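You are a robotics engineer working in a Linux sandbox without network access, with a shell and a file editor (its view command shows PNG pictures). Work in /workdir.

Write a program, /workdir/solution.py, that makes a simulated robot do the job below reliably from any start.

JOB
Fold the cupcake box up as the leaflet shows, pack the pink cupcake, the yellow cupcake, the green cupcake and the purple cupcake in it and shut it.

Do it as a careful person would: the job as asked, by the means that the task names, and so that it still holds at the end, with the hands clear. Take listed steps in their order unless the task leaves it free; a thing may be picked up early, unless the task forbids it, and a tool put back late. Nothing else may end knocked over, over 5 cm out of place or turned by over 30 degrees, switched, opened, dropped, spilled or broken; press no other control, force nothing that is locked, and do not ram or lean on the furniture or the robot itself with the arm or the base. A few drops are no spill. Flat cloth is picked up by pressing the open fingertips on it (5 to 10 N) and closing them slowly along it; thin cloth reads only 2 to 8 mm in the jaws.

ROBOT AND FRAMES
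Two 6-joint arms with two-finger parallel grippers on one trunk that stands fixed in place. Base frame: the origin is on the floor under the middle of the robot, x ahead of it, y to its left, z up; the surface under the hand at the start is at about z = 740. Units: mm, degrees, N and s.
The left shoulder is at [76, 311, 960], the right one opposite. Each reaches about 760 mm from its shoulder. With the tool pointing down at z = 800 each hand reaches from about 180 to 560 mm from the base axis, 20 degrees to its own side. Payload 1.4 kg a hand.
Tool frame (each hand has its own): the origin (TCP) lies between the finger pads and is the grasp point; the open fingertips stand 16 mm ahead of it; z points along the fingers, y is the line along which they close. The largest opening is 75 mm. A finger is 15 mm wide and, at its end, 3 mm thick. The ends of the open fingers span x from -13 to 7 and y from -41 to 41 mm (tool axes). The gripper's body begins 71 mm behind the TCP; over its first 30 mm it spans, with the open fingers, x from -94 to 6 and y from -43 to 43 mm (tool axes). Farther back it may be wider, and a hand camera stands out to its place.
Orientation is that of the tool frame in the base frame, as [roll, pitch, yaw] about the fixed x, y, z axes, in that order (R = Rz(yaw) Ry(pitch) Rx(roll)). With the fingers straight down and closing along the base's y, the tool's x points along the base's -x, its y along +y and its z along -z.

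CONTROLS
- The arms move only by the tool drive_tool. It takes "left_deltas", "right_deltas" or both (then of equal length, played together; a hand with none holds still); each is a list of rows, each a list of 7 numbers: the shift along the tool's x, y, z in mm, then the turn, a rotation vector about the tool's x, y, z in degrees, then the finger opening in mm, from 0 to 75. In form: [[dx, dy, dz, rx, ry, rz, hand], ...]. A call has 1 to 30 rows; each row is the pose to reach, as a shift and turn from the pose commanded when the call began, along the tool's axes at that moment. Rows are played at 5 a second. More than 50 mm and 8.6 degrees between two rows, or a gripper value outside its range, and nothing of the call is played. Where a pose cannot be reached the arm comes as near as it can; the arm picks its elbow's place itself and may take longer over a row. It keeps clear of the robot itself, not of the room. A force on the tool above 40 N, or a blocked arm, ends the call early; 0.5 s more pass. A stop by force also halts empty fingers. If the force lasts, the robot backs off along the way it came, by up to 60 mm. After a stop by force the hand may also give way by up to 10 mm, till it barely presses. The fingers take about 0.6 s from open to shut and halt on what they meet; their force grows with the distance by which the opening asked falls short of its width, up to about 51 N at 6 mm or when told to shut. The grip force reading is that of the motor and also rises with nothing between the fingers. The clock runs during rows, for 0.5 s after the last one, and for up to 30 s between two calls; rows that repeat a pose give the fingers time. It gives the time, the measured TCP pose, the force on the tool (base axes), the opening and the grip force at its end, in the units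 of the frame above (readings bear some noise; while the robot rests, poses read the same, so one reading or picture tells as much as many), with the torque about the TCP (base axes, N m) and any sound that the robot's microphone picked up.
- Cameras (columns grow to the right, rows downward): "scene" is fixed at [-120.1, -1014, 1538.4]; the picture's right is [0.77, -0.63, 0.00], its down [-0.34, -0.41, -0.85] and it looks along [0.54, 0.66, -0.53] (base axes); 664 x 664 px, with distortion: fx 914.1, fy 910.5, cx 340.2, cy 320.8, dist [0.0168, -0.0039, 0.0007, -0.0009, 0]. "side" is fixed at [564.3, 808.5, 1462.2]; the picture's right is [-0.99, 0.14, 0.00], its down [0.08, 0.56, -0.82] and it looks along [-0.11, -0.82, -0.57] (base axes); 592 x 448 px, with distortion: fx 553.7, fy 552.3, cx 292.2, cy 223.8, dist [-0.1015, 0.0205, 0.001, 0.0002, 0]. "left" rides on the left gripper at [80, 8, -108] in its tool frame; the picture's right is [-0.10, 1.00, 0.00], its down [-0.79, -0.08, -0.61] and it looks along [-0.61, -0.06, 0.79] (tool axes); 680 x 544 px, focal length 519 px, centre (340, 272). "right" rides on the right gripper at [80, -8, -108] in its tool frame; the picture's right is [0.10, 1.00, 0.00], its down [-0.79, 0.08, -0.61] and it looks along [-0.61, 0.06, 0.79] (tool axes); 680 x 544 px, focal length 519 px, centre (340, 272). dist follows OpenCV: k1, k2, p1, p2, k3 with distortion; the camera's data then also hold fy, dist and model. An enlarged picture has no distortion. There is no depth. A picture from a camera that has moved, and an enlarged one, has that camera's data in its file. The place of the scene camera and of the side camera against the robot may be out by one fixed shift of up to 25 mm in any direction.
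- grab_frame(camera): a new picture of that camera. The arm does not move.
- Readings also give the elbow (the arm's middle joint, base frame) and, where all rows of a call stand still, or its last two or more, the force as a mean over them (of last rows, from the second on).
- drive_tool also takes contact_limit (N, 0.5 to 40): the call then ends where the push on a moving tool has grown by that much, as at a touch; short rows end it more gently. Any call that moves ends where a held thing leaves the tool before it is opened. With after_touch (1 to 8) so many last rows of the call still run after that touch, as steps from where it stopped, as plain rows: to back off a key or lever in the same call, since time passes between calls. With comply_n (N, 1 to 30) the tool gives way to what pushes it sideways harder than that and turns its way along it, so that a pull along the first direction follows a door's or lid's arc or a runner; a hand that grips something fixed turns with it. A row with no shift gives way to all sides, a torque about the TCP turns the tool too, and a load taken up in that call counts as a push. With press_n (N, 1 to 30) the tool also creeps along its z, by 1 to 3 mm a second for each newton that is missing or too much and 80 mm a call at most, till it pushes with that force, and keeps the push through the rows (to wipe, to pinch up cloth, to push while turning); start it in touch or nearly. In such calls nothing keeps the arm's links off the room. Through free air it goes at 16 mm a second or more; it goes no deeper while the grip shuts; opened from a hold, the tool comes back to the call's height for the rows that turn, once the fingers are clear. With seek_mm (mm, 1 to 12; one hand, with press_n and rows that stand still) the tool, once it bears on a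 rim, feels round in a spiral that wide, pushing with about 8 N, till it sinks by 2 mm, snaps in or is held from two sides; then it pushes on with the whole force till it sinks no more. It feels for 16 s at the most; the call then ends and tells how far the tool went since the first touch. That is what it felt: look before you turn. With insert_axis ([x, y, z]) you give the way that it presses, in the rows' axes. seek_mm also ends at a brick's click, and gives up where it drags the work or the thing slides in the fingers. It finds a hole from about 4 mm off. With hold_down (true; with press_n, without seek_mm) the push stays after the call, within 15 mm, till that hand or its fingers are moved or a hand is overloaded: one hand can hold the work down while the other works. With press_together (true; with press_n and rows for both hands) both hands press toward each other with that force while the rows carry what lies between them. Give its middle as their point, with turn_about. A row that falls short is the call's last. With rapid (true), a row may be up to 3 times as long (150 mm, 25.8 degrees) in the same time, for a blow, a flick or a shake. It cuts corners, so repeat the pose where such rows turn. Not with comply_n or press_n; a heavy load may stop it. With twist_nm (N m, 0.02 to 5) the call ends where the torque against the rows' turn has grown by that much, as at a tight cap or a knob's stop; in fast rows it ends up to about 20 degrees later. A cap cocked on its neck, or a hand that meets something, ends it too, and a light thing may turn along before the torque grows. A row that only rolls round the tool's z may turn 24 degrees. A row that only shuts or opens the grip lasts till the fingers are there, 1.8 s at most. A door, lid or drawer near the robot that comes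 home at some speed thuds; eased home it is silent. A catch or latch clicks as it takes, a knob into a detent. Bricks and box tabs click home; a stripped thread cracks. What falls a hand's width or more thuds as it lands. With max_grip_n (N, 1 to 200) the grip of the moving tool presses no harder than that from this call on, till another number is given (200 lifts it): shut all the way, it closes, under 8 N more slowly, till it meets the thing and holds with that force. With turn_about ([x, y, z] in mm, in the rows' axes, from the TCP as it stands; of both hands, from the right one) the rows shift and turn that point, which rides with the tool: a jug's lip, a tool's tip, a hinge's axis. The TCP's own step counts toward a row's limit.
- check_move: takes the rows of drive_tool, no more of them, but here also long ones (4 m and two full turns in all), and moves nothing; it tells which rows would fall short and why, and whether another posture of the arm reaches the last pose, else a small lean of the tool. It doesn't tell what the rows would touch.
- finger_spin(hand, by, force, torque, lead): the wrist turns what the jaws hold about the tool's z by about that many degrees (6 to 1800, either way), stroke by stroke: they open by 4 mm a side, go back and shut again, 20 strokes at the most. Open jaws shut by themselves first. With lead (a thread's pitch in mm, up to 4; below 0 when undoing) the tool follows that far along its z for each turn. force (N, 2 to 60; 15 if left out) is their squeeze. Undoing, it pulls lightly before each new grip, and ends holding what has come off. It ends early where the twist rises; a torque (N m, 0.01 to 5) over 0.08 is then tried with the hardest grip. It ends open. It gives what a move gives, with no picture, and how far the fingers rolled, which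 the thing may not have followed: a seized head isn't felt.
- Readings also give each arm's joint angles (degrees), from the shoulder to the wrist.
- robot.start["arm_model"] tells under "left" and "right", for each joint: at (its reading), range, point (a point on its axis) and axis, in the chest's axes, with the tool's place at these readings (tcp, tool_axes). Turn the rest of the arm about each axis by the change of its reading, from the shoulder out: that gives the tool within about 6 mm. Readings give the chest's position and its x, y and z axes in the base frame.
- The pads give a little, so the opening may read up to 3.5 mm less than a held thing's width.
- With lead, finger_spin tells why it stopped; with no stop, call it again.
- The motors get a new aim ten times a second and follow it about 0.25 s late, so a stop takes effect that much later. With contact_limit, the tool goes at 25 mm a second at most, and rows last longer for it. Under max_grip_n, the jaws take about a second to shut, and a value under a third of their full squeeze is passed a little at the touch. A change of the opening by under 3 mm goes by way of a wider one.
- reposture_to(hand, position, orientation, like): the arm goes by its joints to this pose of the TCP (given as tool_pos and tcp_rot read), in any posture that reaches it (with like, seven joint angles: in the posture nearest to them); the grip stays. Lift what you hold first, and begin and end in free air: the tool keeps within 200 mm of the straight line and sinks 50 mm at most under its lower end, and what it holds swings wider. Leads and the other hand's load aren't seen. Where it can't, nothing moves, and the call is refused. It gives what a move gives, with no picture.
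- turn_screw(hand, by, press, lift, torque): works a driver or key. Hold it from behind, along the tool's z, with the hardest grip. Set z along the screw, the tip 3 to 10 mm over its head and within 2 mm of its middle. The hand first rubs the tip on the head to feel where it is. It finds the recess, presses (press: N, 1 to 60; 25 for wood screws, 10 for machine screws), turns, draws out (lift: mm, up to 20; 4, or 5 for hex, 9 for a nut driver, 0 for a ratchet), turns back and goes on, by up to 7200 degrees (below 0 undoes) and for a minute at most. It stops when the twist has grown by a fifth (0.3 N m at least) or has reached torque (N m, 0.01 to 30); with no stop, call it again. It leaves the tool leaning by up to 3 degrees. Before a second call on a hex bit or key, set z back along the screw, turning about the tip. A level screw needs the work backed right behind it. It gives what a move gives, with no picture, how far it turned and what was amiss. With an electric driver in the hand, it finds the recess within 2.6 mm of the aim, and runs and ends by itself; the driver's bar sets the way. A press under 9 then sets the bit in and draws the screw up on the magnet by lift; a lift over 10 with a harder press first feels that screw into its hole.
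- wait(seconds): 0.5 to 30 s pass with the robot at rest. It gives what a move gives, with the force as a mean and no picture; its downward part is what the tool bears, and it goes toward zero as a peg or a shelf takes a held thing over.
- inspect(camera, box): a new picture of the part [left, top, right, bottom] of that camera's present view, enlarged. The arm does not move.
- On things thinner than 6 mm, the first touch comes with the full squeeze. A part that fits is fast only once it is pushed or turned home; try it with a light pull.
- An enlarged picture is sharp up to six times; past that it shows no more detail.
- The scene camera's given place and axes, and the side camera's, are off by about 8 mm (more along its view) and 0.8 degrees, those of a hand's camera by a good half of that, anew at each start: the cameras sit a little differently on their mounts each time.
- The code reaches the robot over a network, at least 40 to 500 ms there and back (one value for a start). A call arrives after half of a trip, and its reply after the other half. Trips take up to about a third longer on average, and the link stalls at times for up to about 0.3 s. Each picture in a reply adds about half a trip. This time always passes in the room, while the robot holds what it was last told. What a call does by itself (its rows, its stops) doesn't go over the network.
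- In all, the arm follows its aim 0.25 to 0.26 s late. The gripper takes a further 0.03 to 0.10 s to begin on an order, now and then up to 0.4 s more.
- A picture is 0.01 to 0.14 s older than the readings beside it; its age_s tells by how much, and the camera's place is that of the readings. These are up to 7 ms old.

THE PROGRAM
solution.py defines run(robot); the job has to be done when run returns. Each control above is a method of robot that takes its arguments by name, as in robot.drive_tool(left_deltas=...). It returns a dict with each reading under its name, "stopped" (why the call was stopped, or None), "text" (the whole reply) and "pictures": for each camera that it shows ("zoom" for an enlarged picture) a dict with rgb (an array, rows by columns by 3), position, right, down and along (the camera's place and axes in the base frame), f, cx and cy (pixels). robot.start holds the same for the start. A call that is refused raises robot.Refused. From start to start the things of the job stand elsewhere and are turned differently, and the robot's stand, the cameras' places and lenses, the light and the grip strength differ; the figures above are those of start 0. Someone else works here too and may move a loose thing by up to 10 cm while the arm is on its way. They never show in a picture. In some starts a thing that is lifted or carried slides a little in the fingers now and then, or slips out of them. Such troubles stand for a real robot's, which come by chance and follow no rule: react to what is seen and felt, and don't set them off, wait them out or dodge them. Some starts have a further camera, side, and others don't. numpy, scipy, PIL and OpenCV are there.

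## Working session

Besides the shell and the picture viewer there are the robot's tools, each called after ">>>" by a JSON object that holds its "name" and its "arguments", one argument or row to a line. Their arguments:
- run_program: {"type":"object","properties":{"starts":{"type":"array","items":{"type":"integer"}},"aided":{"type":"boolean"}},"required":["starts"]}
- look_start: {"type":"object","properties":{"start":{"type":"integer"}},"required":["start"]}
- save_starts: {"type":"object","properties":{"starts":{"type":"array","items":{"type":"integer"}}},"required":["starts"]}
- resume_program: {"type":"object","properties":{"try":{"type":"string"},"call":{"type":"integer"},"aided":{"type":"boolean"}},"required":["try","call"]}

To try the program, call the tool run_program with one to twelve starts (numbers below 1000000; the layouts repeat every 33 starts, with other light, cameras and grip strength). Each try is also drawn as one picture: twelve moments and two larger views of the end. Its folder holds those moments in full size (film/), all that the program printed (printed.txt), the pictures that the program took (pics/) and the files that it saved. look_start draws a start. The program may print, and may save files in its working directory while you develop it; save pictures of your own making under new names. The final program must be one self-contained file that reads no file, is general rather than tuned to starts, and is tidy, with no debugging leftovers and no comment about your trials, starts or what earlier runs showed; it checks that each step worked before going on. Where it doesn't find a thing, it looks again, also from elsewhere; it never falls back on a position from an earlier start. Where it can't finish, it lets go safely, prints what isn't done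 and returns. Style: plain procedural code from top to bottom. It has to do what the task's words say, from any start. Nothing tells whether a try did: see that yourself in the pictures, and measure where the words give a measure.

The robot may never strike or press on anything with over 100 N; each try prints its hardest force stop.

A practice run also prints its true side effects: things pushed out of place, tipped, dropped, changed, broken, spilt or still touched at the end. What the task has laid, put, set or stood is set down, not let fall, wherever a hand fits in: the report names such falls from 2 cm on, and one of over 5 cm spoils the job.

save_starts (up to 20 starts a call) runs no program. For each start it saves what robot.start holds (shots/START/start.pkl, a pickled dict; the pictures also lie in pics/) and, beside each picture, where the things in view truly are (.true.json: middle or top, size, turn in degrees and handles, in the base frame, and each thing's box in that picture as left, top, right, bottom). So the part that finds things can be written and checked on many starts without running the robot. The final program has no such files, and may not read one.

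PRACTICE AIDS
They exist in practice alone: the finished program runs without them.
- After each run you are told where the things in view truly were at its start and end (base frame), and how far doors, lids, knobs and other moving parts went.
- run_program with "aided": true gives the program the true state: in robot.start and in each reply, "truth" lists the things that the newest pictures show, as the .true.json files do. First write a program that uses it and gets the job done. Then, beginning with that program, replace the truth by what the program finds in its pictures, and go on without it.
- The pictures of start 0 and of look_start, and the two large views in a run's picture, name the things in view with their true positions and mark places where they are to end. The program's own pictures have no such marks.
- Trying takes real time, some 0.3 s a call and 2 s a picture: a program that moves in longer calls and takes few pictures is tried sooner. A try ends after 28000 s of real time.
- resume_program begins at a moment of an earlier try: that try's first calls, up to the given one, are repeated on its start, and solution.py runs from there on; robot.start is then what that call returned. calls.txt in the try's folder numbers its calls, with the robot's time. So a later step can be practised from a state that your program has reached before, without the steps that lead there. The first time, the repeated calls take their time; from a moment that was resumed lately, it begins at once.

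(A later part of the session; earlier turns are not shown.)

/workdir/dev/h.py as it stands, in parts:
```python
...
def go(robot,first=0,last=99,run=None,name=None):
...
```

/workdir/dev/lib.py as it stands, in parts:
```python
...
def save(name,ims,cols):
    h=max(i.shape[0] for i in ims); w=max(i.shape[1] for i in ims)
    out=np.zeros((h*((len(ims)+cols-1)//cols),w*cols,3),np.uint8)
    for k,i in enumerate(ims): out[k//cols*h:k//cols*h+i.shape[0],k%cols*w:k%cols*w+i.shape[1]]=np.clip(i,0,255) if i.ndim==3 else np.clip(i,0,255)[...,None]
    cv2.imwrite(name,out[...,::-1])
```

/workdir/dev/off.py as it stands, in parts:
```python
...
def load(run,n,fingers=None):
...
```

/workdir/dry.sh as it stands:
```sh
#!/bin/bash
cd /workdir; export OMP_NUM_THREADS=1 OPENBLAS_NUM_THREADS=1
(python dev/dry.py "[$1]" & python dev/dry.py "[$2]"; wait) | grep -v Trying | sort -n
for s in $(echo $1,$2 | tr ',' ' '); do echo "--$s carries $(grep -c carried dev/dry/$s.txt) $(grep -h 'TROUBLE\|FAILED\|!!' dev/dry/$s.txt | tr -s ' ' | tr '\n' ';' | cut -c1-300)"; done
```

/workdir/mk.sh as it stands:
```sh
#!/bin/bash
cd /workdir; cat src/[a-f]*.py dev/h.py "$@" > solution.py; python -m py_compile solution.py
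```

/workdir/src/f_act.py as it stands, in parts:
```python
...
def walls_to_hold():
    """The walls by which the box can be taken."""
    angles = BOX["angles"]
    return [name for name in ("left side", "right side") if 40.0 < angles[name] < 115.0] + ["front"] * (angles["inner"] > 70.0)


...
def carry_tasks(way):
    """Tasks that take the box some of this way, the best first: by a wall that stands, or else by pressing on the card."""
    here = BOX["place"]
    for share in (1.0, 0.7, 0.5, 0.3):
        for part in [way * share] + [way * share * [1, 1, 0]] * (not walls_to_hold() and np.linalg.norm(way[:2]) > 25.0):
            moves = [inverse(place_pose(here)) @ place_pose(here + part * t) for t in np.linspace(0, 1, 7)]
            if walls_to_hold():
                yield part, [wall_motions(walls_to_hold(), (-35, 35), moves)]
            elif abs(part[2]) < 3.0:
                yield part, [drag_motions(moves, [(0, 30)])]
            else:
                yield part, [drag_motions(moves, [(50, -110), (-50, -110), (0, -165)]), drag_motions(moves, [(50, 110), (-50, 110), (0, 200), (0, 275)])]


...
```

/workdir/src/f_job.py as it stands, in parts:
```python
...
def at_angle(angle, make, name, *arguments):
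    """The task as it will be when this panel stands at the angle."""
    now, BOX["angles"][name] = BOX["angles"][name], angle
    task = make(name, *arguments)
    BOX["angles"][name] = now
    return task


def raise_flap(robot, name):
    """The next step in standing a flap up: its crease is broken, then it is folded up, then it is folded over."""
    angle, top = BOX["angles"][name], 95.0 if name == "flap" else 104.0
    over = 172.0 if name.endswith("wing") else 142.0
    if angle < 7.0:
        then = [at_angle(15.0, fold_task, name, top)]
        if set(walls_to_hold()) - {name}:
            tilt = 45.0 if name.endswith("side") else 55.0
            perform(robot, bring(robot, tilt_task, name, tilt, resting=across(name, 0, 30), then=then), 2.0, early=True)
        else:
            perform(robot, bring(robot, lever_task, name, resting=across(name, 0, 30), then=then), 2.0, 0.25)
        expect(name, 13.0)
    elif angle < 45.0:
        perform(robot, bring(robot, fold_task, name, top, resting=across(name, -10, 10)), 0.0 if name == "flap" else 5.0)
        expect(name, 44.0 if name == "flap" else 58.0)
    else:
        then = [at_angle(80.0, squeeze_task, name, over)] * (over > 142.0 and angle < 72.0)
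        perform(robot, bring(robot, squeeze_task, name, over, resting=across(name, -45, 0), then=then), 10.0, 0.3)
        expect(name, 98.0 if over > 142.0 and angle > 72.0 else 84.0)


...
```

```bash
cd /workdir && cat src/d_see.py src/d_tab.py
```

```text
# ---------------------------------------------------------------- pictures

CARD_COLOUR = np.array([0.47, 0.18])  # log(R/B) and log(R/G), against the grey table
CAST = {}
FIXED = {}  # what takes each fixed camera from its given pose to its true one


PLATE = np.array([[x, y, z] for x in (-60.0, 172.0) for y in (-415.0, 415.0) for z in (840.0, 905.0)])


def robot_mask(view, camera):
    """Where the robot's own plate, mast and arms hide the table."""
    mask = np.zeros(view["value"].shape, np.uint8)
    balls = [(np.array([-25.0, 0.0, z]), 40.0) for z in range(900, 1700, 25)]
    for hand in SIDE.keys() - {camera}:
        T = tool_pose(hand)
        q = joints_at(hand, T)
        links = np.vstack([shoulder(hand) - UP * 50.0, chain(hand, q)[1][1:5]])
        balls += [*zip(arm_balls(hand, q), RADII + 12.0), *((point, 34.0) for point in apply(T, [[x, y, z] for y in (-42, 42) for x, z in ((-5, -10), (-50, -60))]))]
        balls += [(a + (b - a) * t, 50.0) for a, b in zip(links, links[1:]) for t in np.linspace(0.0, 1.0, 10)]
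    for point, radius in balls:
        depth = apply(inverse(view["C"]), point)[2]
        if depth > 2.0 * radius:
            cv2.circle(mask, np.round(project(view, point)).astype(int).tolist(), int(radius * view["K"][0, 0] / depth), 1, -1)
    if apply(inverse(view["C"]), PLATE)[:, 2].min() > 50.0:
        cv2.fillConvexPoly(mask, cv2.convexHull(np.round(project(view, PLATE)).astype(np.int32)), 1)
    return mask > 0


def true_camera(camera, given):
    if camera in ARM:
        return corrected(camera, given @ inverse(ARM[camera]["given mount"])) @ ARM[camera]["mount"]
    return FIXED.get(camera, np.eye(4)) @ given


def lens_of(picture):
    return np.array([[picture["f"], 0, picture["cx"] - 0.5], [0, picture.get("fy", picture["f"]), picture["cy"] - 0.5], [0, 0, 1.0]])


def view_of(picture, camera):
    """A picture without distortion, with its colours measured against grey, and its camera's true pose."""
    K, rgb, given = lens_of(picture), picture["rgb"], camera_pose(picture)
    if picture.get("dist") is not None:
        rgb = cv2.undistort(rgb, K, np.asarray(picture["dist"], float))
    rgb = cv2.GaussianBlur(rgb.astype(np.float32), (0, 0), 0.8) + 2.0
    view = {"camera": camera, "K": K, "given": given, "C": true_camera(camera, given), "rgb": rgb, "value": rgb.mean(-1)}
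    view["seen"] = ~robot_mask(view, camera)
    if camera in ARM and ARM[camera]["fingers"] is not None:
        view["seen"] &= ~ARM[camera]["fingers"]
    colour = np.log(rgb[..., :1] / rgb[..., [2, 1]])
    if camera not in CAST:
        middle = cv2.warpPerspective(np.ones((100, 150), np.uint8), table_homography(view, (300, -450), 4.0), rgb.shape[1::-1])
        grey = (np.abs(colour) < [0.27, 0.16]).all(-1) & (view["value"] > 75) & (view["value"] < 200)
        grey = grey & (middle > 0) if (grey & (middle > 0)).sum() > 1500 else grey
        CAST[camera] = np.median(colour[grey], axis=0) if grey.any() else np.zeros(2)
    view["colour"] = colour - CAST[camera].astype(np.float32)
    warm, red = view["colour"][..., 0], view["colour"][..., 1]
    view["card"] = (warm > 0.3) & (warm < 0.72) & (np.abs(red - 0.4 * warm) < 0.04) & (view["value"] > 35)
    return view


def grab(robot, camera):
    return view_of(robot.grab_frame(camera=camera)["pictures"][camera], camera)


def enlarge(robot, camera, points):
    """An enlarged view of these points from a fixed camera; None if it does not see them."""
    picture = CAMERAS[camera]
    size = np.array(picture["rgb"].shape[1::-1])
    pixels = project({"K": lens_of(picture)}, points, true_camera(camera, camera_pose(picture)))
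    low, high = np.clip(pixels.min(0), 0, size), np.clip(pixels.max(0), 0, size)
    if (high - low).min() < 20:
        return None
    return view_of(robot.inspect(camera=camera, box=[int(edge) for edge in (*low, *high)])["pictures"]["zoom"], camera)


def project(view, points, C=None):
    local = apply(inverse(view["C"] if C is None else C), points) @ view["K"].T
    return local[..., :2] / np.maximum(local[..., 2:], 1.0)


def table_homography(view, corner, cell, height=0.0):
    """Takes a map's column (along y) and row (along x) to the picture's pixels."""
    to_world = np.array([[0, cell, corner[0]], [cell, 0, corner[1]], [0, 0, TABLE_Z + height], [0, 0, 1.0]])
    return view["K"] @ inverse(view["C"])[:3] @ to_world


MAP_CORNER, MAP_CELL, MAP_SHAPE = np.array([-100.0, -900.0]), 4.0, (325, 425)


def from_above(view, image, height=0.0):
    """An image of this view drawn on the map of the table; zero where the camera does not see."""
    H = table_homography(view, MAP_CORNER, MAP_CELL, height)
    rows, columns = np.indices(MAP_SHAPE)
    ahead = H[2, 0] * columns + H[2, 1] * rows + H[2, 2] > 50.0
    return ahead * cv2.warpPerspective(image.astype(np.float32) * view["seen"], H, MAP_SHAPE[::-1],
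                                       flags=cv2.INTER_LINEAR | cv2.WARP_INVERSE_MAP)


def sample(image, pixels, outside=0.0):
    return ndimage.map_coordinates(image, [pixels[..., 1], pixels[..., 0]], order=1, cval=outside, output=float)


def find_blank(views, near=None, radius=60.0, turns=range(-180, 180, 4)):
    """The place where the flat blank's outline best fits the card in these views, and how well (1 at most)."""
    evidence = sum(from_above(v, 2.0 * v["card"] - (v["value"] > 65), CARD) for v in views)
    evidence = np.clip(evidence, -1, 1).astype(np.float32)
    allowed = np.ones(MAP_SHAPE, bool)
    if near is not None:
        allowed = np.linalg.norm(np.indices(MAP_SHAPE).transpose(1, 2, 0) * MAP_CELL + MAP_CORNER - near[:2], axis=-1) < radius
    best = (-1.0, None)
    for angle in turns:
        shape = np.zeros((191, 191), np.uint8)
        for panel in PANELS.values():
            cells = (panel["outline"] @ rot(UP * angle).T)[:, 1::-1] / MAP_CELL + 95
            cv2.fillPoly(shape, [np.round(cells * 16).astype(np.int32)], 1, shift=4)
        inner = shape - cv2.erode(shape, np.ones((13, 13), np.uint8)) * 0.7
        template = (inner - (cv2.dilate(shape, np.ones((11, 11), np.uint8)) - shape)).astype(np.float32)
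        score = cv2.filter2D(evidence, -1, template, borderType=cv2.BORDER_CONSTANT) * allowed / np.abs(template).sum()
        cell = np.unravel_index(score.argmax(), MAP_SHAPE)
        if score[cell] > best[0]:
            best = (score[cell], np.array([*(MAP_CORNER + MAP_CELL * np.array(cell)), angle]))
    return best[1], best[0]


def panel_edges(panel, spacing=4.0):
    """Points along a flat panel's outline, and the way out at each."""
    points, normals = [], []
    for a, b in zip(panel["outline"], np.roll(panel["outline"], -1, 0)):
        length = np.linalg.norm(b - a)
        for along in np.arange(3.0, length - 2.5, spacing) if length > 9 else []:
            points.append(a + (b - a) * along / length)
            normals.append(np.cross(b - a, UP) / length)
    return np.array(points).reshape(-1, 3), np.array(normals).reshape(-1, 3)


EDGES = {name: panel_edges(panel) for name, panel in PANELS.items()}


def silhouette(view, place, angles):
    mask = np.zeros(view["value"].shape, np.uint8)
    for name, panel in PANELS.items():
        corners = np.vstack([panel["outline"] + UP * CARD / 2, panel["outline"] - UP * CARD / 2])
        pixels = project(view, apply(place_pose(place) @ folded(name, angles), corners))
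        cv2.fillConvexPoly(mask, cv2.convexHull(np.round(np.clip(pixels, -3000, 3000) * 16).astype(np.int32)), 1, shift=4)
    return mask


def outline_matches(view, place, angles, reach):
    """Points of the box's silhouette, each with the pixel, within reach, where card gives way to table."""
    mask = silhouette(view, place, angles)
    warmth = view["rgb"][..., 0] - view["rgb"][..., 2]
    span = np.arange(-reach - 3, reach + 3.1, 0.5)
    matches, expected = {}, 0
    for name, (points, normals) in EDGES.items():
        T = place_pose(place) @ folded(name, angles)
        pixels = project(view, apply(T, points))
        along = project(view, apply(T, points + np.cross(UP, normals))) - pixels
        across = along[:, ::-1] * [1, -1] / np.maximum(np.linalg.norm(along, axis=1, keepdims=True), 1e-6)
        across *= np.where(sample(mask, pixels + 7 * across) > sample(mask, pixels - 7 * across), -1, 1)[:, None]
        outward = ((project(view, apply(T, points + UP)) - pixels) * across).sum(1)
        points = points + np.sign(outward)[:, None] * UP * CARD / 2
        pixels = project(view, apply(T, points))
        line = pixels[:, None] + span[None, :, None] * across[:, None]
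        free = (sample(mask, pixels[:, None] + np.linspace(3, max(reach, 9), 4)[None, :, None] * across[:, None]).max(1) < 0.5)
        free &= sample(view["seen"], line[:, ::4]).min(1) > 0.99
        if not free.any():
            continue
        line, points, pixels, across = line[free], points[free], pixels[free], across[free]
        profile = sample(warmth, line)
        fall = (profile[:, :-4] - profile[:, 4:])[:, 4:-4]
        fall *= (sample(view["card"], line)[:, :-12] > 0.5) & (sample(view["colour"][..., 0], line)[:, 12:] < 0.25)
        peak = np.clip(fall.argmax(1), 1, fall.shape[1] - 2)
        before, top, after = (fall[np.arange(len(peak)), peak + i] for i in (-1, 0, 1))
        offset = span[6:-6][peak] + np.clip(0.25 * (before - after) / np.minimum(before - 2 * top + after, -1e-6), -0.25, 0.25)
        good = top > 7
        matches[name] = (points[good], (pixels + offset[:, None] * across)[good], across[good])
        expected += free.sum()
    return matches, expected


def outline_errors(view, matches, place, angles, C):
    B = place_pose(place)
    return np.concatenate([np.zeros(0)] + [((project(view, apply(B @ folded(name, angles), points), C) - pixels) * across).sum(1)
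                                           for name, (points, pixels, across) in matches.items()])


def fit_camera(view, place):
    """Moves the view's camera till the flat blank fits its picture. Returns the matches, or None if it does not fit."""
    for reach in (30, 18, 9, 5, 3):
        matches, expected = outline_matches(view, place, {}, reach)

        def errors(x):
            C = view["C"] @ pose(rot(x[:3]), x[3:])
            return np.r_[outline_errors(view, matches, place, {}, C), x[:3] * 0.5, x[3:] * 0.1]

        fit = least_squares(errors, np.zeros(6), loss="cauchy", f_scale=max(reach / 8, 0.6))
        view["C"] = view["C"] @ pose(rot(fit.x[:3]), fit.x[3:])
    close = (np.abs(fit.fun[:-6]) < 1.0).sum()
    return matches if close > max(70, 0.55 * expected) else None


def find_fingers(views):
    """The mask of a hand's own open fingers, dark in all its views, and the pixels of their tips."""
    relative = np.max([v["value"] / np.median(v["value"][:180]) for v in views], axis=0)
    dark = ndimage.binary_opening(relative < 0.62, iterations=2)
    mask, tips = np.zeros(dark.shape, np.uint8), []
    for left, right in ((0, 340), (340, 680)):
        labels = ndimage.label(dark[110:420, left:right])[0]
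        if not labels.any():
            return None, None
        rows, columns = np.nonzero(labels == np.bincount(labels.ravel())[1:].argmax() + 1)
        pixels = np.stack([columns + left, rows + 110], 1)
        cv2.fillConvexPoly(mask, cv2.convexHull(np.vstack([pixels, [[left * 2, 420]]]).astype(np.int32)), 1)
        tips.append([pixels[rows <= rows.min() + 3, 0].mean(), rows.min() + 109.5])
    mask[410:] = 1
    return ndimage.binary_dilation(mask, iterations=5), np.array(tips)


def calibrate(sightings, tips, place):
    """Fits each arm's joint offsets, base and camera mount, and the blank's place, to fitted views of the blank."""
    spread = np.array([2.0] * 6 + [0.4] * 3 + [3.5] * 3 + [0.5] * 3 + [8.0, 8.0, 4.0])

    def errors(x):
        out = [x[:36]]
        for hand, values in zip(SIDE, x[:36].reshape(2, 18) * spread):
            arm = ARM[hand]
            arm["offsets"] = values[:6]
            arm["mount"] = arm["given mount"] @ pose(rot(values[6:9]), values[9:12])
            arm["base"] = shift(values[15:]) @ turn(shoulder(hand), values[12:15])
            for view, seen_from in sightings[hand]:
                T = place_pose(place + x[36:]) @ seen_from @ inverse(arm["mount"])
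                model = corrected(hand, view["given"] @ inverse(arm["given mount"]))
                out += [(tip_of(T) - tip_of(model)) / 1.5, rot_vector(T[:3, :3] @ model[:3, :3].T) / 0.35]
            if tips[hand] is not None:
                pixels = project(sightings[hand][0][0], [[6.5, -39.0, 16.0], [6.5, 39.0, 16.0]], arm["mount"])
                out.append((pixels - tips[hand]).ravel() / 2.0)
        return np.concatenate(out)

    x = least_squares(errors, np.zeros(39), loss="soft_l1", f_scale=2.0, max_nfev=25).x
    errors(x)
    return place + x[36:]


def viewpoints(hand, target, distance):
    """Reachable tool poses whose camera sees the target above the fingers."""
    poses = []
    for angle in range(-180, 180, 20):
        for pitch in (-20, 0, 20):
            for roll in (-25, 0, 25):
                T = pose(rot(UP * angle) @ rot(X * roll) @ rot(Y * pitch) @ tool(NO_FORCE, -UP, X)[:3, :3], NO_FORCE)
                poses.append(shift(target - apply(T @ ARM[hand]["mount"], distance * unit([0.0, -0.27, 1.0]))) @ T)
    poses = np.array(poses)
    return poses[reach_margin(hand, poses) > 8.0]


# ---------------------------------------------------------------- the table and the cupcakes on it

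MAP = {}  # for each cell, how far it is inside the table's edge, and how far from the things that stand about
MAP_POINTS = np.indices(MAP_SHAPE).transpose(1, 2, 0) * MAP_CELL + MAP_CORNER
CAKES = {}  # where each cupcake that is not yet packed or in the hand stands
CAKE = 22.0  # a cupcake is about a ball of this radius
FROSTING = {"pink": (0.38, 0.55), "yellow": (1.1, 0.15), "green": (0.08, -0.32), "purple": (-0.18, 0.28)}
FROSTING_HEIGHT = 35.0


def map_value(name, points):
    return sample(MAP[name], ((points[..., :2] - MAP_CORNER) / MAP_CELL)[..., ::-1], -50.0)


def best_span(coordinate, weights):
    """The interval of a coordinate over which the weights have the largest sum."""
    low = coordinate.min()
    total = np.r_[0.0, np.bincount(((coordinate - low) / MAP_CELL).astype(int), weights).cumsum()]
    end = (total - np.minimum.accumulate(total)).argmax()
    return low + MAP_CELL * np.array([total[:end + 1].argmin(), end])


def fit_table(evidence):
    """How far each cell lies inside the rectangle that holds the most evidence."""
    points, weights = MAP_POINTS[::2, ::2].reshape(-1, 2), evidence[::2, ::2].ravel() - 0.01
    best = (-np.inf, None, None)
    for angle in np.arange(-45.0, 45.0, 1.5):
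        axes = rot(UP * angle)[:2, :2]
        coordinates = (points @ axes).T
        inside, spans = [np.abs(c - np.median(c[weights > 0])) < 150.0 for c in coordinates], [None, None]
        for i in (0, 1, 0, 1):
            spans[i] = best_span(coordinates[i], weights * inside[1 - i])
            inside[i] = (coordinates[i] >= spans[i][0]) & (coordinates[i] < spans[i][1])
        best = max(best, (weights[inside[0] & inside[1]].sum(), axes, np.array(spans)), key=lambda fit: fit[0])
    coordinates = MAP_POINTS @ best[1]
    return np.minimum(coordinates - best[2][:, 0], best[2][:, 1] - coordinates).min(-1)


def map_table(views, place):
    """Finds the table's edges, and the things that stand on it: where no view shows the bare table."""
    blank = np.zeros(MAP_SHAPE, np.uint8)
    for panel in PANELS.values():
        cells = (apply(place_pose(place), panel["outline"])[:, :2] - MAP_CORNER) / MAP_CELL
        cv2.fillPoly(blank, [np.round(cells[:, ::-1]).astype(np.int32)], 1)
    around = ndimage.distance_transform_edt(blank == 0) * MAP_CELL
    bare, floor, lit = np.zeros((3, *MAP_SHAPE))
    for view in views:
        warm, red = view["colour"][..., 0], view["colour"][..., 1]
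        grey = (np.abs(warm) < 0.17) & (np.abs(red) < 0.1)
        near = (from_above(view, grey & (view["value"] > 65)) > 0.99) & (around > 20.0) & (around < 130.0)
        if near.sum() > 300:
            brightness = view["value"] / np.median(from_above(view, view["value"])[near])
            bare += from_above(view, grey & (brightness > 0.68) & (brightness < 1.22))
            floor += from_above(view, (warm > 0.4) & (red < 0.36 * warm) & (red > -0.1) & (brightness > 0.3))
            lit += from_above(view, (brightness > 1.22) | (np.abs(warm) > 0.25) & (brightness > 0.4))
    MAP["table"] = fit_table(np.where(around < 10.0, 0.3, np.clip(bare - 3.0 * floor, -2.0, 1.0)) * np.exp(-around / 250.0))
    things = (lit > 0.5) & (bare < 0.5) & (MAP["table"] > 25.0) & (around > 25.0)
    for cake in CAKES.values():
        things &= np.linalg.norm(MAP_POINTS - cake[:2], axis=-1) > 60.0
    labels, count = ndimage.label(ndimage.binary_opening(ndimage.binary_closing(things), iterations=2))
    tall = np.zeros(MAP_SHAPE, np.uint8)
    for i in range(count):
        cells = np.argwhere(labels == i + 1)[:, ::-1].astype(np.int32)
        if len(cells) * MAP_CELL ** 2 > 1200.0:
            cv2.fillConvexPoly(tall, cv2.convexHull(cells), 1)
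    tall[0, 0] = 1
    MAP["tall"] = ndimage.distance_transform_edt(tall == 0) * MAP_CELL


def frosting(view, colour):
    """How much each pixel looks like this frosting."""
    miss = (view["colour"] - FROSTING[colour]) / (0.45 * np.linalg.norm(FROSTING[colour]))
    if colour == "yellow":
        warm, red = view["colour"][..., 0], view["colour"][..., 1]
        return (warm > 0.8) & (red < 0.2 * warm) & (red > 0.0) & (view["value"] > 60)
    return ((miss ** 2).sum(-1) < 1.0) & (view["value"] > 45)


def find_cake(views, colour):
    """Where a cupcake stands, or None if these views do not show it."""
    evidence = sum(from_above(view, frosting(view, colour), FROSTING_HEIGHT) for view in views) * (MAP["table"] > 0)
    score = ndimage.gaussian_filter(evidence, 3.0) - ndimage.gaussian_filter(evidence, 9.0)
    cell = np.unravel_index(score.argmax(), MAP_SHAPE)
    if score[cell] < 0.22:
        return None
    weights = evidence * (np.linalg.norm(MAP_POINTS - MAP_POINTS[cell], axis=-1) < 32.0)
    return np.r_[(MAP_POINTS * weights[..., None]).sum((0, 1)) / weights.sum(), TABLE_Z]
```

```bash
cd /workdir && cat dev/h.py dev/dry.py dev/lib.py dev/e18.py sl.sh; ls; ls runs 2>/dev/null | tail
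```

```text
# ================= dev harness
import pickle, json, os, time as _time, traceback
np.set_printoptions(precision=1, suppress=True, linewidth=220)
LOG=open('log.txt','w')
def log(*a): print(*a,file=LOG,flush=True)
TH={}; D={'calls':0,'n':0,'real':{}}; PICS=[]
def _upd(r):
    for t in r.get('truth',[]) or []: TH[t['name'].replace('cupcake box ','')]=t
NAMES={'front wall':'front','wall top':'rim','inner wall':'inner','back wall':'back','lid':'lid','lid flap':'flap','right lid wing':'right wing','left lid wing':'left wing'}
SHORT={'front':'F','rim':'T','inner':'I','back':'B','lid':'L','flap':'P'}
def short(k): return SHORT.get(k) or ''.join(w[0] for w in k.split())
def true_angles(): return {NAMES.get(k,k):t['now'] for k,t in TH.items() if 'now' in t}
def true_place(): b=TH['cupcake box']; return np.array([*b['centre'][:2],b['yaw']])
def tstr():
    if 'cupcake box' not in TH: return ''
    b=TH['cupcake box']; a=true_angles(); old=D.get('old',{}); s=''
    key=(*b['centre'],b['yaw'],b['tilt'])
    if key!=old.get('box'): s+='box(%d,%d,%d,%d t%d) '%key
    for k,v in a.items():
        if abs(v-old.get(k,0))>1.5: s+='%s=%.0f '%(short(k),v); old[k]=v
    for c in FROSTING:
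        t=TH.get(c+' cupcake')
        if t and (np.abs(np.subtract(t['centre'],old.get(c,0))).max()>3 or abs(t['tilt']-old.get(c+'t',0))>8): old[c]=t['centre']; old[c+'t']=t['tilt']; s+='%s(%d,%d,%d t%d) '%(c[:2],*t['centre'],t['tilt'])
    old['box']=key; D['old']=old
    return s
class Proxy:
    def __init__(s,r): s.r=r; s.start=r.start; s.Refused=r.Refused; _upd(r.start)
    def __getattr__(s,n):
        f=getattr(s.r,n)
        def g(**k):
            t0=_time.time(); r=f(**k); D['calls']+=1; _upd(r); D['t']=r.get('time',D.get('t',0)); e=D['real'].setdefault(n,[0,0]); e[0]+=1; e[1]+=_time.time()-t0
            if n in('grab_frame','inspect'):
                p=r['pictures'][k['camera'] if n=='grab_frame' else 'zoom']
                PICS.append((k['camera'],{**p,'rgb':cv2.imencode('.jpg',np.ascontiguousarray(p['rgb'][...,::-1]),[1,96])[1]},{h:{a:b for a,b in ARM[h]['reading'].items() if a not in('pictures','truth','text','arm_model')} for h in ARM}))
            if n in('drive_tool','wait'):
                odd=[l for l in r['text'].split('\n') if not l.startswith(('left_','right_','time','chest')) and 'joints allow' not in l]
                if odd: log('   ODD',str(odd)[:200])
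            return r
        return g
def nowB(): return BOX.get('W',np.eye(4)) @ place_pose(true_place())
def say(tag,*hands):
    out=[tag,'t%.0f'%D.get('t',0)]; Bi=inverse(nowB()) if 'cupcake box' in TH else np.eye(4)
    for h in hands:
        r=ARM[h]['reading']; out+=[h[0],apply(Bi,tip_of(tool_pose(h))).round(),'e',(Bi[:3,:3]@(tip_of(tool_pose(h))-tip_of(ARM[h]['step'][0]))).round(),'F',(-Bi[:3,:3]@r[h+'_wrist_force']).round(),'w%.0f'%r[h+'_opening']]
    log(*out,tstr())
GLOBALS=('ARM','CAMERAS','CAST','FIXED','BOX','MAP','CAKES','TH','D')
def slim():
    for a in ARM.values(): a['reading']={k:v for k,v in a['reading'].items() if k not in('pictures','truth')}
def mark(name):
    slim(); pickle.dump({g:globals()[g] for g in GLOBALS},open('ck_%s.pkl'%name,'wb')); log('MARK',name,'call',D['calls'],'t%.0f'%D['t'],{k:(v[0],int(v[1])) for k,v in D['real'].items()},'cpu %.0f'%_time.process_time())
def restore(run,name):
    for g,v in pickle.load(open('/workdir/runs/%s/ck_%s.pkl'%(run,name),'rb')).items(): globals()[g].update(v)
def dump(tag,**extra):
    slim(); D['n']+=1
    pickle.dump({'pics':list(PICS),'ARM':{h:{**a,'fingers':None if a['fingers'] is None else np.packbits(a['fingers'])} for h,a in ARM.items()},'CAST':CAST,'FIXED':FIXED,'BOX':BOX,'CAKES':CAKES,'TH':TH,**extra},open('%s%03d.pkl'%(tag,D['n']),'wb')); PICS.clear()
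def truth_look(robot):
    if PICS: dump('other')
    box_views(robot); dump('look',before=D.get('before'))
    B=nowB(); BOX['place']=np.array([B[0,3],B[1,3],bearing(B[:3,0])]); BOX['angles'].update(true_angles()); D['before']=(BOX['place'].copy(),dict(BOX['angles'])); say('look')
def go(robot,first=0,last=99,run=None,name=None):
    robot=Proxy(robot)
    if run: restore(run,name or str(first-1)); _upd(robot.start)
    else: start_arms(robot)
    try:
        for i,(what,f) in list(enumerate(STAGES))[first:last+1]:
            f(robot)
            if i==0:
                dump('survey')
                if TH:
                    BOX['W']=place_pose(BOX['place'])@inverse(place_pose(true_place())); log('place',BOX['place'],'true',true_place(),{c[:2]:(CAKES[c]-apply(BOX['W'],TH[c+' cupcake']['centre']))[:2].round().tolist() for c in CAKES if c+' cupcake' in TH})
                for h in SIDE: log(h,ARM[h]['offsets'],ARM[h]['base'][:3,3])
            mark(str(i))
    except Trouble as e: log('FAILED',what,e); say('end','left','right'); mark('end')
    except Exception: log(traceback.format_exc())
exec(open('/workdir/dev/lib.py').read())
import time as _time
def say(*a): pass
class Fake:
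    def __init__(s,st): s.start=st; s.t=0; s.T={h:read_pose(st,h) for h in SIDE}; s.o={h:75 for h in SIDE}; s.worst={}
    def wait(s,seconds): s.t+=seconds; D['t']=s.t
    def drive_tool(s,**k):
        r={'stopped':None,'text':'click'}; n=0
        for h in SIDE:
            if h+'_deltas' in k:
                rows=np.array(k[h+'_deltas']); n=len(rows); Ts=np.array([s.T[h]@pose(rot(x[3:6]),x[:3]) for x in rows]); s.T[h]=Ts[-1]; s.o[h]=rows[-1,6]
                q=joints_at(h,Ts); b=arm_balls(h,q); o=arm_balls(OTHER[h],joints_at(OTHER[h],s.T[OTHER[h]]))
                vals={'gap':arms_gap(b,o)-30,'joint':joint_margin(h,q).min()+2}
                if D.get('travel'):
                    vals['room']=room_around(b).min()
                    Bi=inverse(place_pose(BOX['place'])); vals['box']=clearance([[[step(Bi@T,s.o[h]) for T in Ts]]],[box_state()]).min()-3
                for key,v in vals.items():
                    if v<0: log('      !!',key,'%.0f'%v,h,'travel' if D.get('travel') else '')
            r[h+'_tool_pos']=s.T[h][:3,3]; r[h+'_tcp_rot']=Rotation.from_matrix(s.T[h][:3,:3]).as_euler('xyz',degrees=True); r[h+'_opening']=max(s.o[h],41)
        s.t+=n*.2+.8; D['t']=s.t; return r
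_travel=travel
def travel(*a): D['travel']=1; _travel(*a); D['travel']=0
def look(robot):
    for h in SIDE: park(robot,h)
_find=find_cake
def grab(*a): return None
def find_cake(v,c): return CAKES[c]
for s in eval(sys.argv[1]):
    LOG=open(f'/workdir/dev/dry/{s}.txt','w')
    def log(*a): print(*a,file=LOG,flush=True)
    r,truth=start(s); b=truth['cupcake box']; BOX.clear(); BOX.update(place=np.array([*b['centre'][:2],b['yaw']]),angles=dict.fromkeys(CREASES,0.),clicks=0,aside=set(),goal=np.zeros(3),shunned=[]); CAKES.clear()
    for c in FROSTING: CAKES[c]=np.r_[truth[c+' cupcake']['centre'][:2],740]
    views=[]
    for s2 in (s,s+33):
        r2,_=start(s2)
        for c in ('scene','side'):
            v=view_of(r2.start['pictures'][c],c); S=sight_blank(v,BOX['place'])
            if S is not None: v['C']=place_pose(BOX['place'])@S; views.append(v)
    r,truth=start(s); map_table(views,BOX['place']); pickle.dump(MAP,open(f'/workdir/dev/dry/map{s}.pkl','wb'))
    robot=Fake(r.start); t0=time.time(); last=None
    try:
        for last,f in STAGES[1:]: f(robot); log('STAGE',last,'t%.0f'%robot.t)
    except Trouble as e: log('FAILED',e)
    print(s,len(views),'views',last,'sim %.0f'%robot.t,'cpu %.0f'%(time.time()-t0),flush=True)
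import glob, pickle, json, sys, time
exec(''.join(open(f).read() for f in sorted(glob.glob('/workdir/src/[a-f]*.py'))))
np.set_printoptions(precision=1, suppress=True, linewidth=220)
def log(*a): pass
D={}
class R: pass
def start(s):
    r=R(); r.start=pickle.load(open(f'/workdir/shots/{s}/start.pkl','rb')); CAST.clear(); start_arms(r)
    truth={}
    for f in glob.glob(f'/workdir/shots/{s}/pics/*.true.json'):
        for t in json.load(open(f))['things']: truth[t['name']]=t
    return r,truth
def save(name,ims,cols):
    h=max(i.shape[0] for i in ims); w=max(i.shape[1] for i in ims)
    out=np.zeros((h*((len(ims)+cols-1)//cols),w*cols,3),np.uint8)
    for k,i in enumerate(ims): out[k//cols*h:k//cols*h+i.shape[0],k%cols*w:k%cols*w+i.shape[1]]=np.clip(i,0,255) if i.ndim==3 else np.clip(i,0,255)[...,None]
    cv2.imwrite(name,out[...,::-1])
look=truth_look
def run(robot): go(robot,0,2)
#!/bin/bash
cd /workdir; d=$(ls -d runs/* | tail -${2:-1} | head -1); cat $d/log.txt | sed 's/\.0\b//g; s/\. / /g; s/\.\]/]/g; s/  */ /g; s/, /,/g; s/\[ /[/g; s/-0\b\([] ]\)/0\1/g' | cut -c1-${1:-170}
__pycache__
dev
dry.sh
geo.py
mk.sh
mont.py
pics
runs
shots
sl.sh
solution.py
src
start0
summ.py
topv.py
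064_start10
065_start10
066_start10
067_start10
068_start10
069_start10
070_start10
072_start0
072_start16
072_start4
```

```bash
cd /workdir && python - <<'E'
import re
p='src/f_act.py'; s=open(p).read()
s=s.replace('''        for part in [way * share] + [way * share * [1, 1, 0]] * (not walls_to_hold() and np.linalg.norm(way[:2]) > 25.0):
''','''        parts = [way * share]
        if not walls_to_hold() and np.linalg.norm(way[:2]) > 25.0:
            parts.append(way * share * [1, 1, 0])
        for part in parts:
''')
open(p,'w').write(s)
p='src/f_job.py'; s=open(p).read()
s=s.replace('''then = [at_angle(80.0, squeeze_task, name, over)] * (over > 142.0 and angle < 72.0)''','''then = [at_angle(80.0, squeeze_task, name, over)] if over > 142.0 and angle < 72.0 else []''')
open(p,'w').write(s)
E
time ./dry.sh 0,1,4,6,11 16,5,13,18,17
```

```text
Still running in the background as job /tmp/bash_jobs.1000/80e6f24b7a16 (pid 9510).
```

```bash
cd /workdir && ls -la dev/dry/*.txt | awk '{print $5,$8,$9}' | tr '\n' ';'; cat /tmp/bash_jobs.1000/80e6f24b7a16/stdout; ps aux | grep dry.py | head
```

```text
6079 03:26 dev/dry/0.txt;5517 03:29 dev/dry/1.txt;5425 03:30 dev/dry/13.txt;6562 02:15 dev/dry/14.txt;6320 03:26 dev/dry/16.txt;2481 03:33 dev/dry/17.txt;5937 03:32 dev/dry/18.txt;6291 02:17 dev/dry/2.txt;6544 02:19 dev/dry/3.txt;6702 03:31 dev/dry/4.txt;6577 03:28 dev/dry/5.txt;2455 03:32 dev/dry/6.txt;agent     9544  0.0  0.0   4320  2680 ?        S    03:34   0:00 grep dry.py
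```

```bash
cd /workdir; cat /tmp/bash_jobs.1000/80e6f24b7a16/stdout; tail -30 dev/dry/6.txt | cut -c1-150
```

```text
   place [ 600. -240.   45.] -> [[440.0, -80.0, 15.0]] 4.5s
   way right [2] margin 14
   carried 1 [440. -80.  15.] for [440. -80.  15.]
   way left [4, 77] margin 12
== bend_task () t1384
   place [440. -80.  15.] -> [] 4.8s
   way left [6, 3] margin 7
STAGE fold the lid's wings and flap t1431
== shut_task () t1431
   place [440. -80.  15.] -> [[480.0, -80.0, 75.0], [440.0, -40.0, 165.0]] 0.6s
   way right [22] margin 16
   carried 1 [480. -80.  75.] for [480. -80.  75.]
   way right [0] margin 4
   carried 1 [440. -40. 165.] for [440. -40. 165.]
   transfer pink [580. 260. 740.] [460.8 -86.  743. ] left 24 margin 11
      seen [580. 260. 740.]
   transfer yellow [487. 340. 740.] [399.  -69.4 743. ] left 12 margin 12
      seen [487. 340. 740.]
   transfer green [400. 360. 740.] [477.4 -24.1 743. ] left 24 margin 12
      seen [400. 360. 740.]
   transfer purple [580. 340. 740.] [415.6  -7.6 743. ] left 24 margin 12
      seen [580. 340. 740.]
STAGE pack the cupcakes t1602
== shut_task () t1602
   place [440. -40. 165.] -> [] 0.2s
   way right [5, 6] margin 14
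== rim_task (-71.0, 8.0) t1660
   place [440. -40. 165.] -> [] 0.2s
   way left [3] margin 16
STAGE shut the box t1675
```

```bash
cd /workdir && ls runs/072_start0 runs/072_start4 | tr '\n' ' '; cat > dev/v1.py <<'E'
exec(open('/workdir/dev/lib.py').read())
d=pickle.load(open(sys.argv[1],'rb'))
ims=[cv2.imdecode(p['rgb'],1)[...,::-1] for c,p,_ in d['pics']]
print([(c,i.shape) for (c,p,_),i in zip(d['pics'],ims)])
save('pics/v.png',ims,2)
E
python dev/v1.py $(ls runs/072_start0/look* | tail -1)
```

```text
runs/072_start0: calls.txt ck_0.pkl ck_1.pkl ck_end.pkl film film.png log.txt look003.pkl look005.pkl look007.pkl look009.pkl look010.pkl look011.pkl look012.pkl look013.pkl look014.pkl look015.pkl look016.pkl look017.pkl look018.pkl look019.pkl look020.pkl look021.pkl look022.pkl look023.pkl look024.pkl look025.pkl look026.pkl look027.pkl look028.pkl look029.pkl look030.pkl other002.pkl other004.pkl other006.pkl other008.pkl pics printed.txt solution.py survey001.pkl  runs/072_start4: calls.txt ck_0.pkl ck_1.pkl ck_end.pkl film film.png log.txt look003.pkl look005.pkl look007.pkl look009.pkl look010.pkl look011.pkl look012.pkl look013.pkl look014.pkl look015.pkl look016.pkl look017.pkl look018.pkl look019.pkl look020.pkl look021.pkl look022.pkl look023.pkl look024.pkl look025.pkl look026.pkl look027.pkl look028.pkl look029.pkl look030.pkl look031.pkl look032.pkl look033.pkl look034.pkl look035.pkl look036.pkl look037.pkl look038.pkl look039.pkl look040.pkl look041.pkl look042.pkl look043.pkl look044.pkl look045.pkl look046.pkl look047.pkl look048.pkl look049.pkl look050.pkl look051.pkl look052.pkl look053.pkl look054.pkl look055.pkl look056.pkl look057.pkl look058.pkl look059.pkl look060.pkl look061.pkl look062.pkl look063.pkl look064.pkl look065.pkl other002.pkl other004.pkl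 other006.pkl other008.pkl pics printed.txt solution.py survey001.pkl [('scene', (664, 664, 3)), ('right', (544, 680, 3)), ('left', (544, 680, 3)), ('side', (450, 592, 3))]
```

View /workdir/pics/v.png

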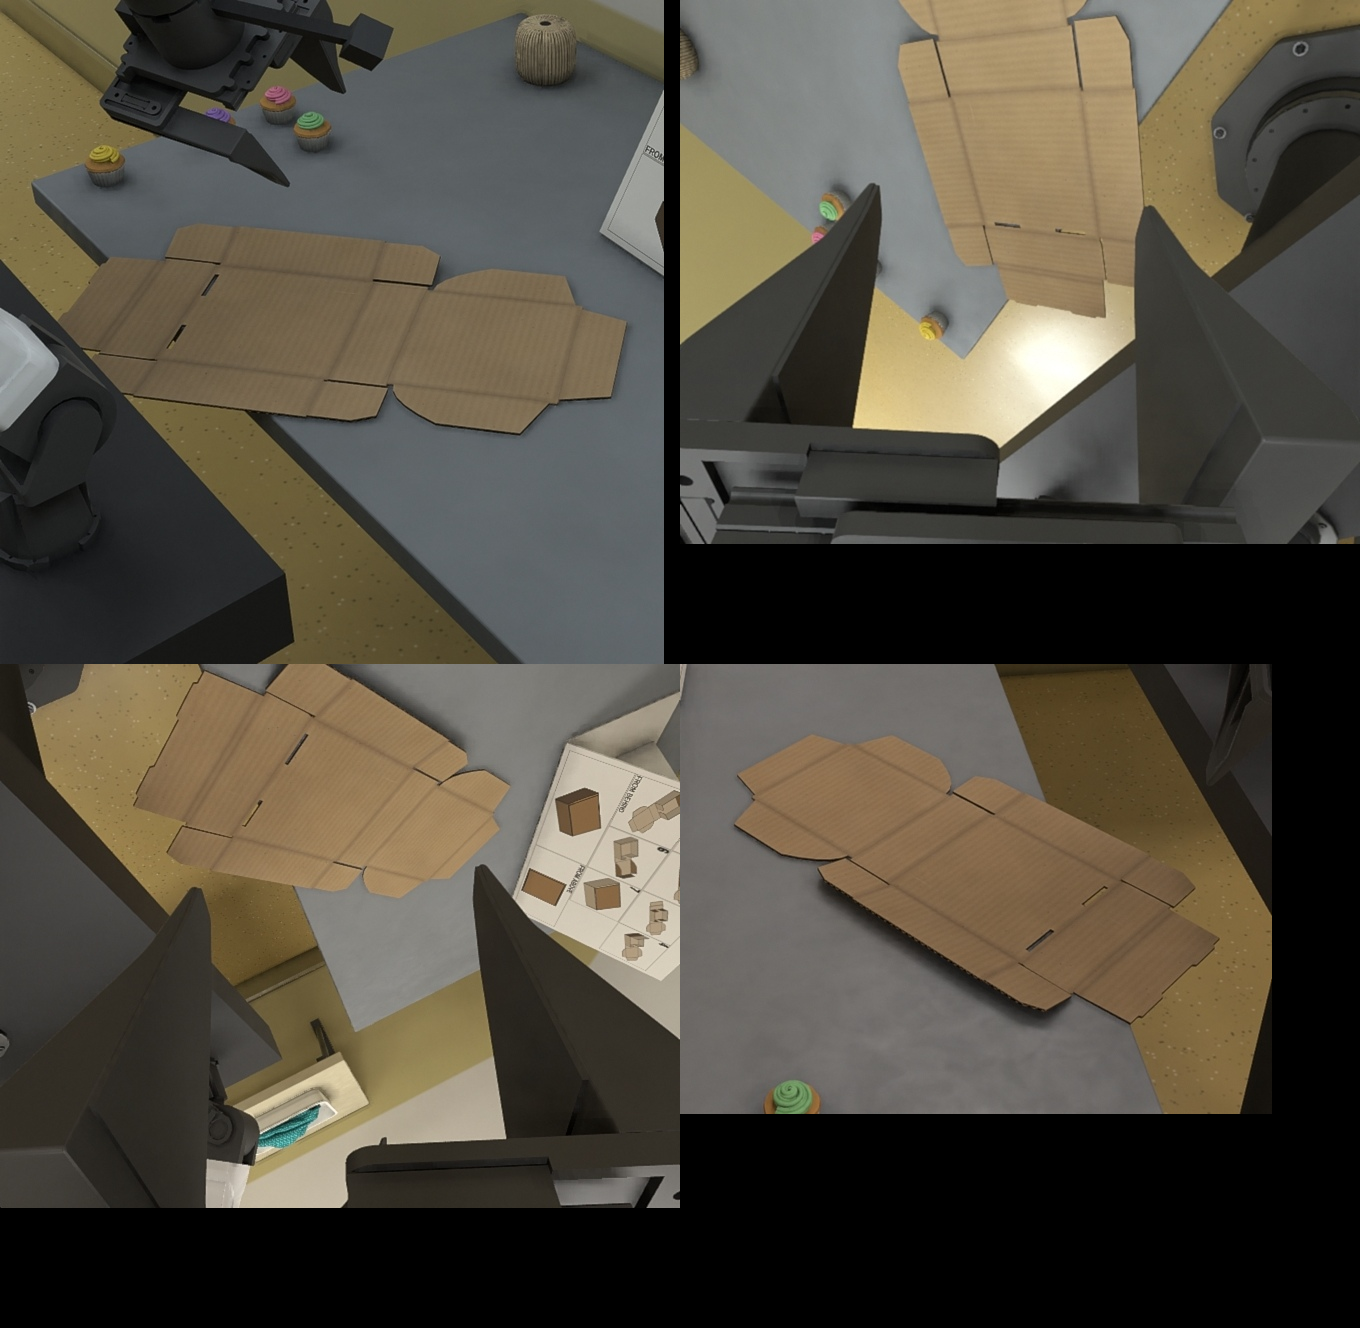

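```bash
sleep 45; cd /workdir; cat /tmp/bash_jobs.1000/80e6f24b7a16/stdout; ps aux | grep dry.py | wc -l
```

```text
2
```

```bash
cd /workdir && cat /tmp/bash_jobs.1000/80e6f24b7a16/stdout; ps aux | grep dry.py; tail -40 dev/dry/11.txt | cut -c1-150; grep -h '!!\|TROUBLE\|FAILED' dev/dry/{0,1,4,6,16,5,13,18,17}.txt | sort | uniq -c
```

```text
agent     9672  0.0  0.0   4320  2692 ?        S    03:37   0:00 grep dry.py
   place [ 400. -120.  210.] -> [] 0.3s
   way right [5] margin 16
== squeeze_task ('right wing', 172.0) t921
   place [ 400. -120.  210.] -> [[360.0, -280.0, 210.0]] 0.5s
   way right [20] margin 16
   carried 1 [ 360. -280.  210.] for [ 360. -280.  210.]
   way right [5] margin 15
== squeeze_task ('right wing', 172.0) t981
   place [ 360. -280.  210.] -> [] 0.3s
   way right [5] margin 14
== tilt_task ('left wing', 55.0) t1019
   place [ 360. -280.  210.] -> [[400.0, -320.0, 300.0]] 1.0s
   way right [5] margin 16
   carried 1 [ 400. -320.  300.] for [ 400. -320.  300.]
   way right [14, 27] margin 15
== fold_task ('left wing', 104.0) t1083
   place [ 400. -320.  300.] -> [] 0.3s
   way right [6] margin 13
== squeeze_task ('left wing', 172.0) t1110
   place [ 400. -320.  300.] -> [[360.0, -320.0, 330.0]] 0.3s
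   way right [6] margin 16
   carried 1 [ 360. -320.  330.] for [ 360. -320.  330.]
   way right [1] margin 15
== squeeze_task ('left wing', 172.0) t1153
   place [ 360. -320.  330.] -> [] 0.4s
   way right [2] margin 14
== tilt_task ('flap', 55.0) t1186
   place [ 360. -320.  330.] -> [[480.0, -320.0, 375.0]] 1.9s
   way right [6] margin 16
   carried 1 [ 480. -320.  375.] for [ 480. -320.  375.]
   way right [24, 10] margin 14
== fold_task ('flap', 95.0) t1246
   place [ 480. -320.  375.] -> [] 0.3s
   way left [6] margin 16
== raise_task (50.0,) t1272
   place [ 480. -320.  375.] -> [[400.0, -120.0, 375.0]] 3.6s
   way right [2] margin 16
   carried 1 [ 400. -120.  375.] for [ 400. -120.  375.]
   way left [4, 77] margin 12
== bend_task () t1331
      1       !! joint -1 left 
      1       !! joint -4 left travel
      3 TROUBLE the box cannot be moved that way
```

```bash
sleep 30; cd /workdir && cat /tmp/bash_jobs.1000/80e6f24b7a16/stdout; grep -B8 -A6 TROUBLE dev/dry/{0,1,4,6,16,5,13,18,17,11}.txt | cut -c9-150 | head -70
```

```text
0 4 views shut the box sim 1738 cpu 159
1 4 views shut the box sim 1624 cpu 176
4 4 views shut the box sim 1835 cpu 109
5 4 views shut the box sim 1794 cpu 137
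6 4 views shut the box sim 1675 cpu 179
11 4 views shut the box sim 1637 cpu 182
13 4 views shut the box sim 1591 cpu 122
16 4 views shut the box sim 1756 cpu 130
17 4 views shut the box sim 1697 cpu 177
18 4 views shut the box sim 1669 cpu 126
--0 carries 20 
--1 carries 15 
--4 carries 24 TROUBLE the box cannot be moved that way;TROUBLE the box cannot be moved that way;TROUBLE the box cannot be moved that way;
--6 carries 17 
--11 carries 17 
--16 carries 22  !! joint -4 left travel; !! joint -1 left ;
--5 carries 25 
--13 carries 15 
--18 carries 18 
--17 carries 18 
4.txt-      seen [463.  33. 740.]
4.txt-STAGE make room t119
4.txt-== lever_task ('left side',) t119
4.txt-   place [ 532. -214.  167.] -> [[440.0, -80.0, 240.0]] 0.4s
4.txt-   way right [12] margin 16
4.txt-   carried 1 [440. -80. 167.] for [440. -80. 167.]
4.txt-   way left [65, 44] margin 15
4.txt-   carried 2 [440. -80. 218.] for [440. -80. 218.]
4.txt:TROUBLE the box cannot be moved that way
4.txt-== lever_task ('left side',) t176
4.txt-   place [440. -80. 218.] -> [[440.0, -40.0, 270.0]] 0.3s
4.txt-   way right [40] margin 16
4.txt-   carried 1 [440. -40. 218.] for [440. -40. 218.]
4.txt:TROUBLE the box cannot be moved that way
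4.txt-== lever_task ('left side',) t191
4.txt-   place [440. -40. 218.] -> [[480.0, -120.0, 300.0]] 0.3s
4.txt-   way right [60] margin 16
4.txt-   carried 1 [ 480. -120.  218.] for [ 480. -120.  218.]
4.txt-   way left [57, 36] margin 16
4.txt-   carried 2 [ 480. -120.  243.] for [ 480. -120.  243.]
4.txt:TROUBLE the box cannot be moved that way
4.txt-== lever_task ('left side',) t250
4.txt-   place [ 480. -120.  243.] -> [[440.0, 0.0, 240.0]] 0.4s
4.txt-   way right [40] margin 16
4.txt-   carried 1 [440.   0. 240.] for [440.   0. 240.]
4.txt-   way right [7, 61] margin 15
4.txt-== fold_task ('left side', 104.0) t317
```

```bash
cd /workdir && cat > dev/e19.py <<'E'
look=truth_look
def run(robot): go(robot,0,7)
E
./mk.sh dev/e19.py
```

```text
(no output)
```

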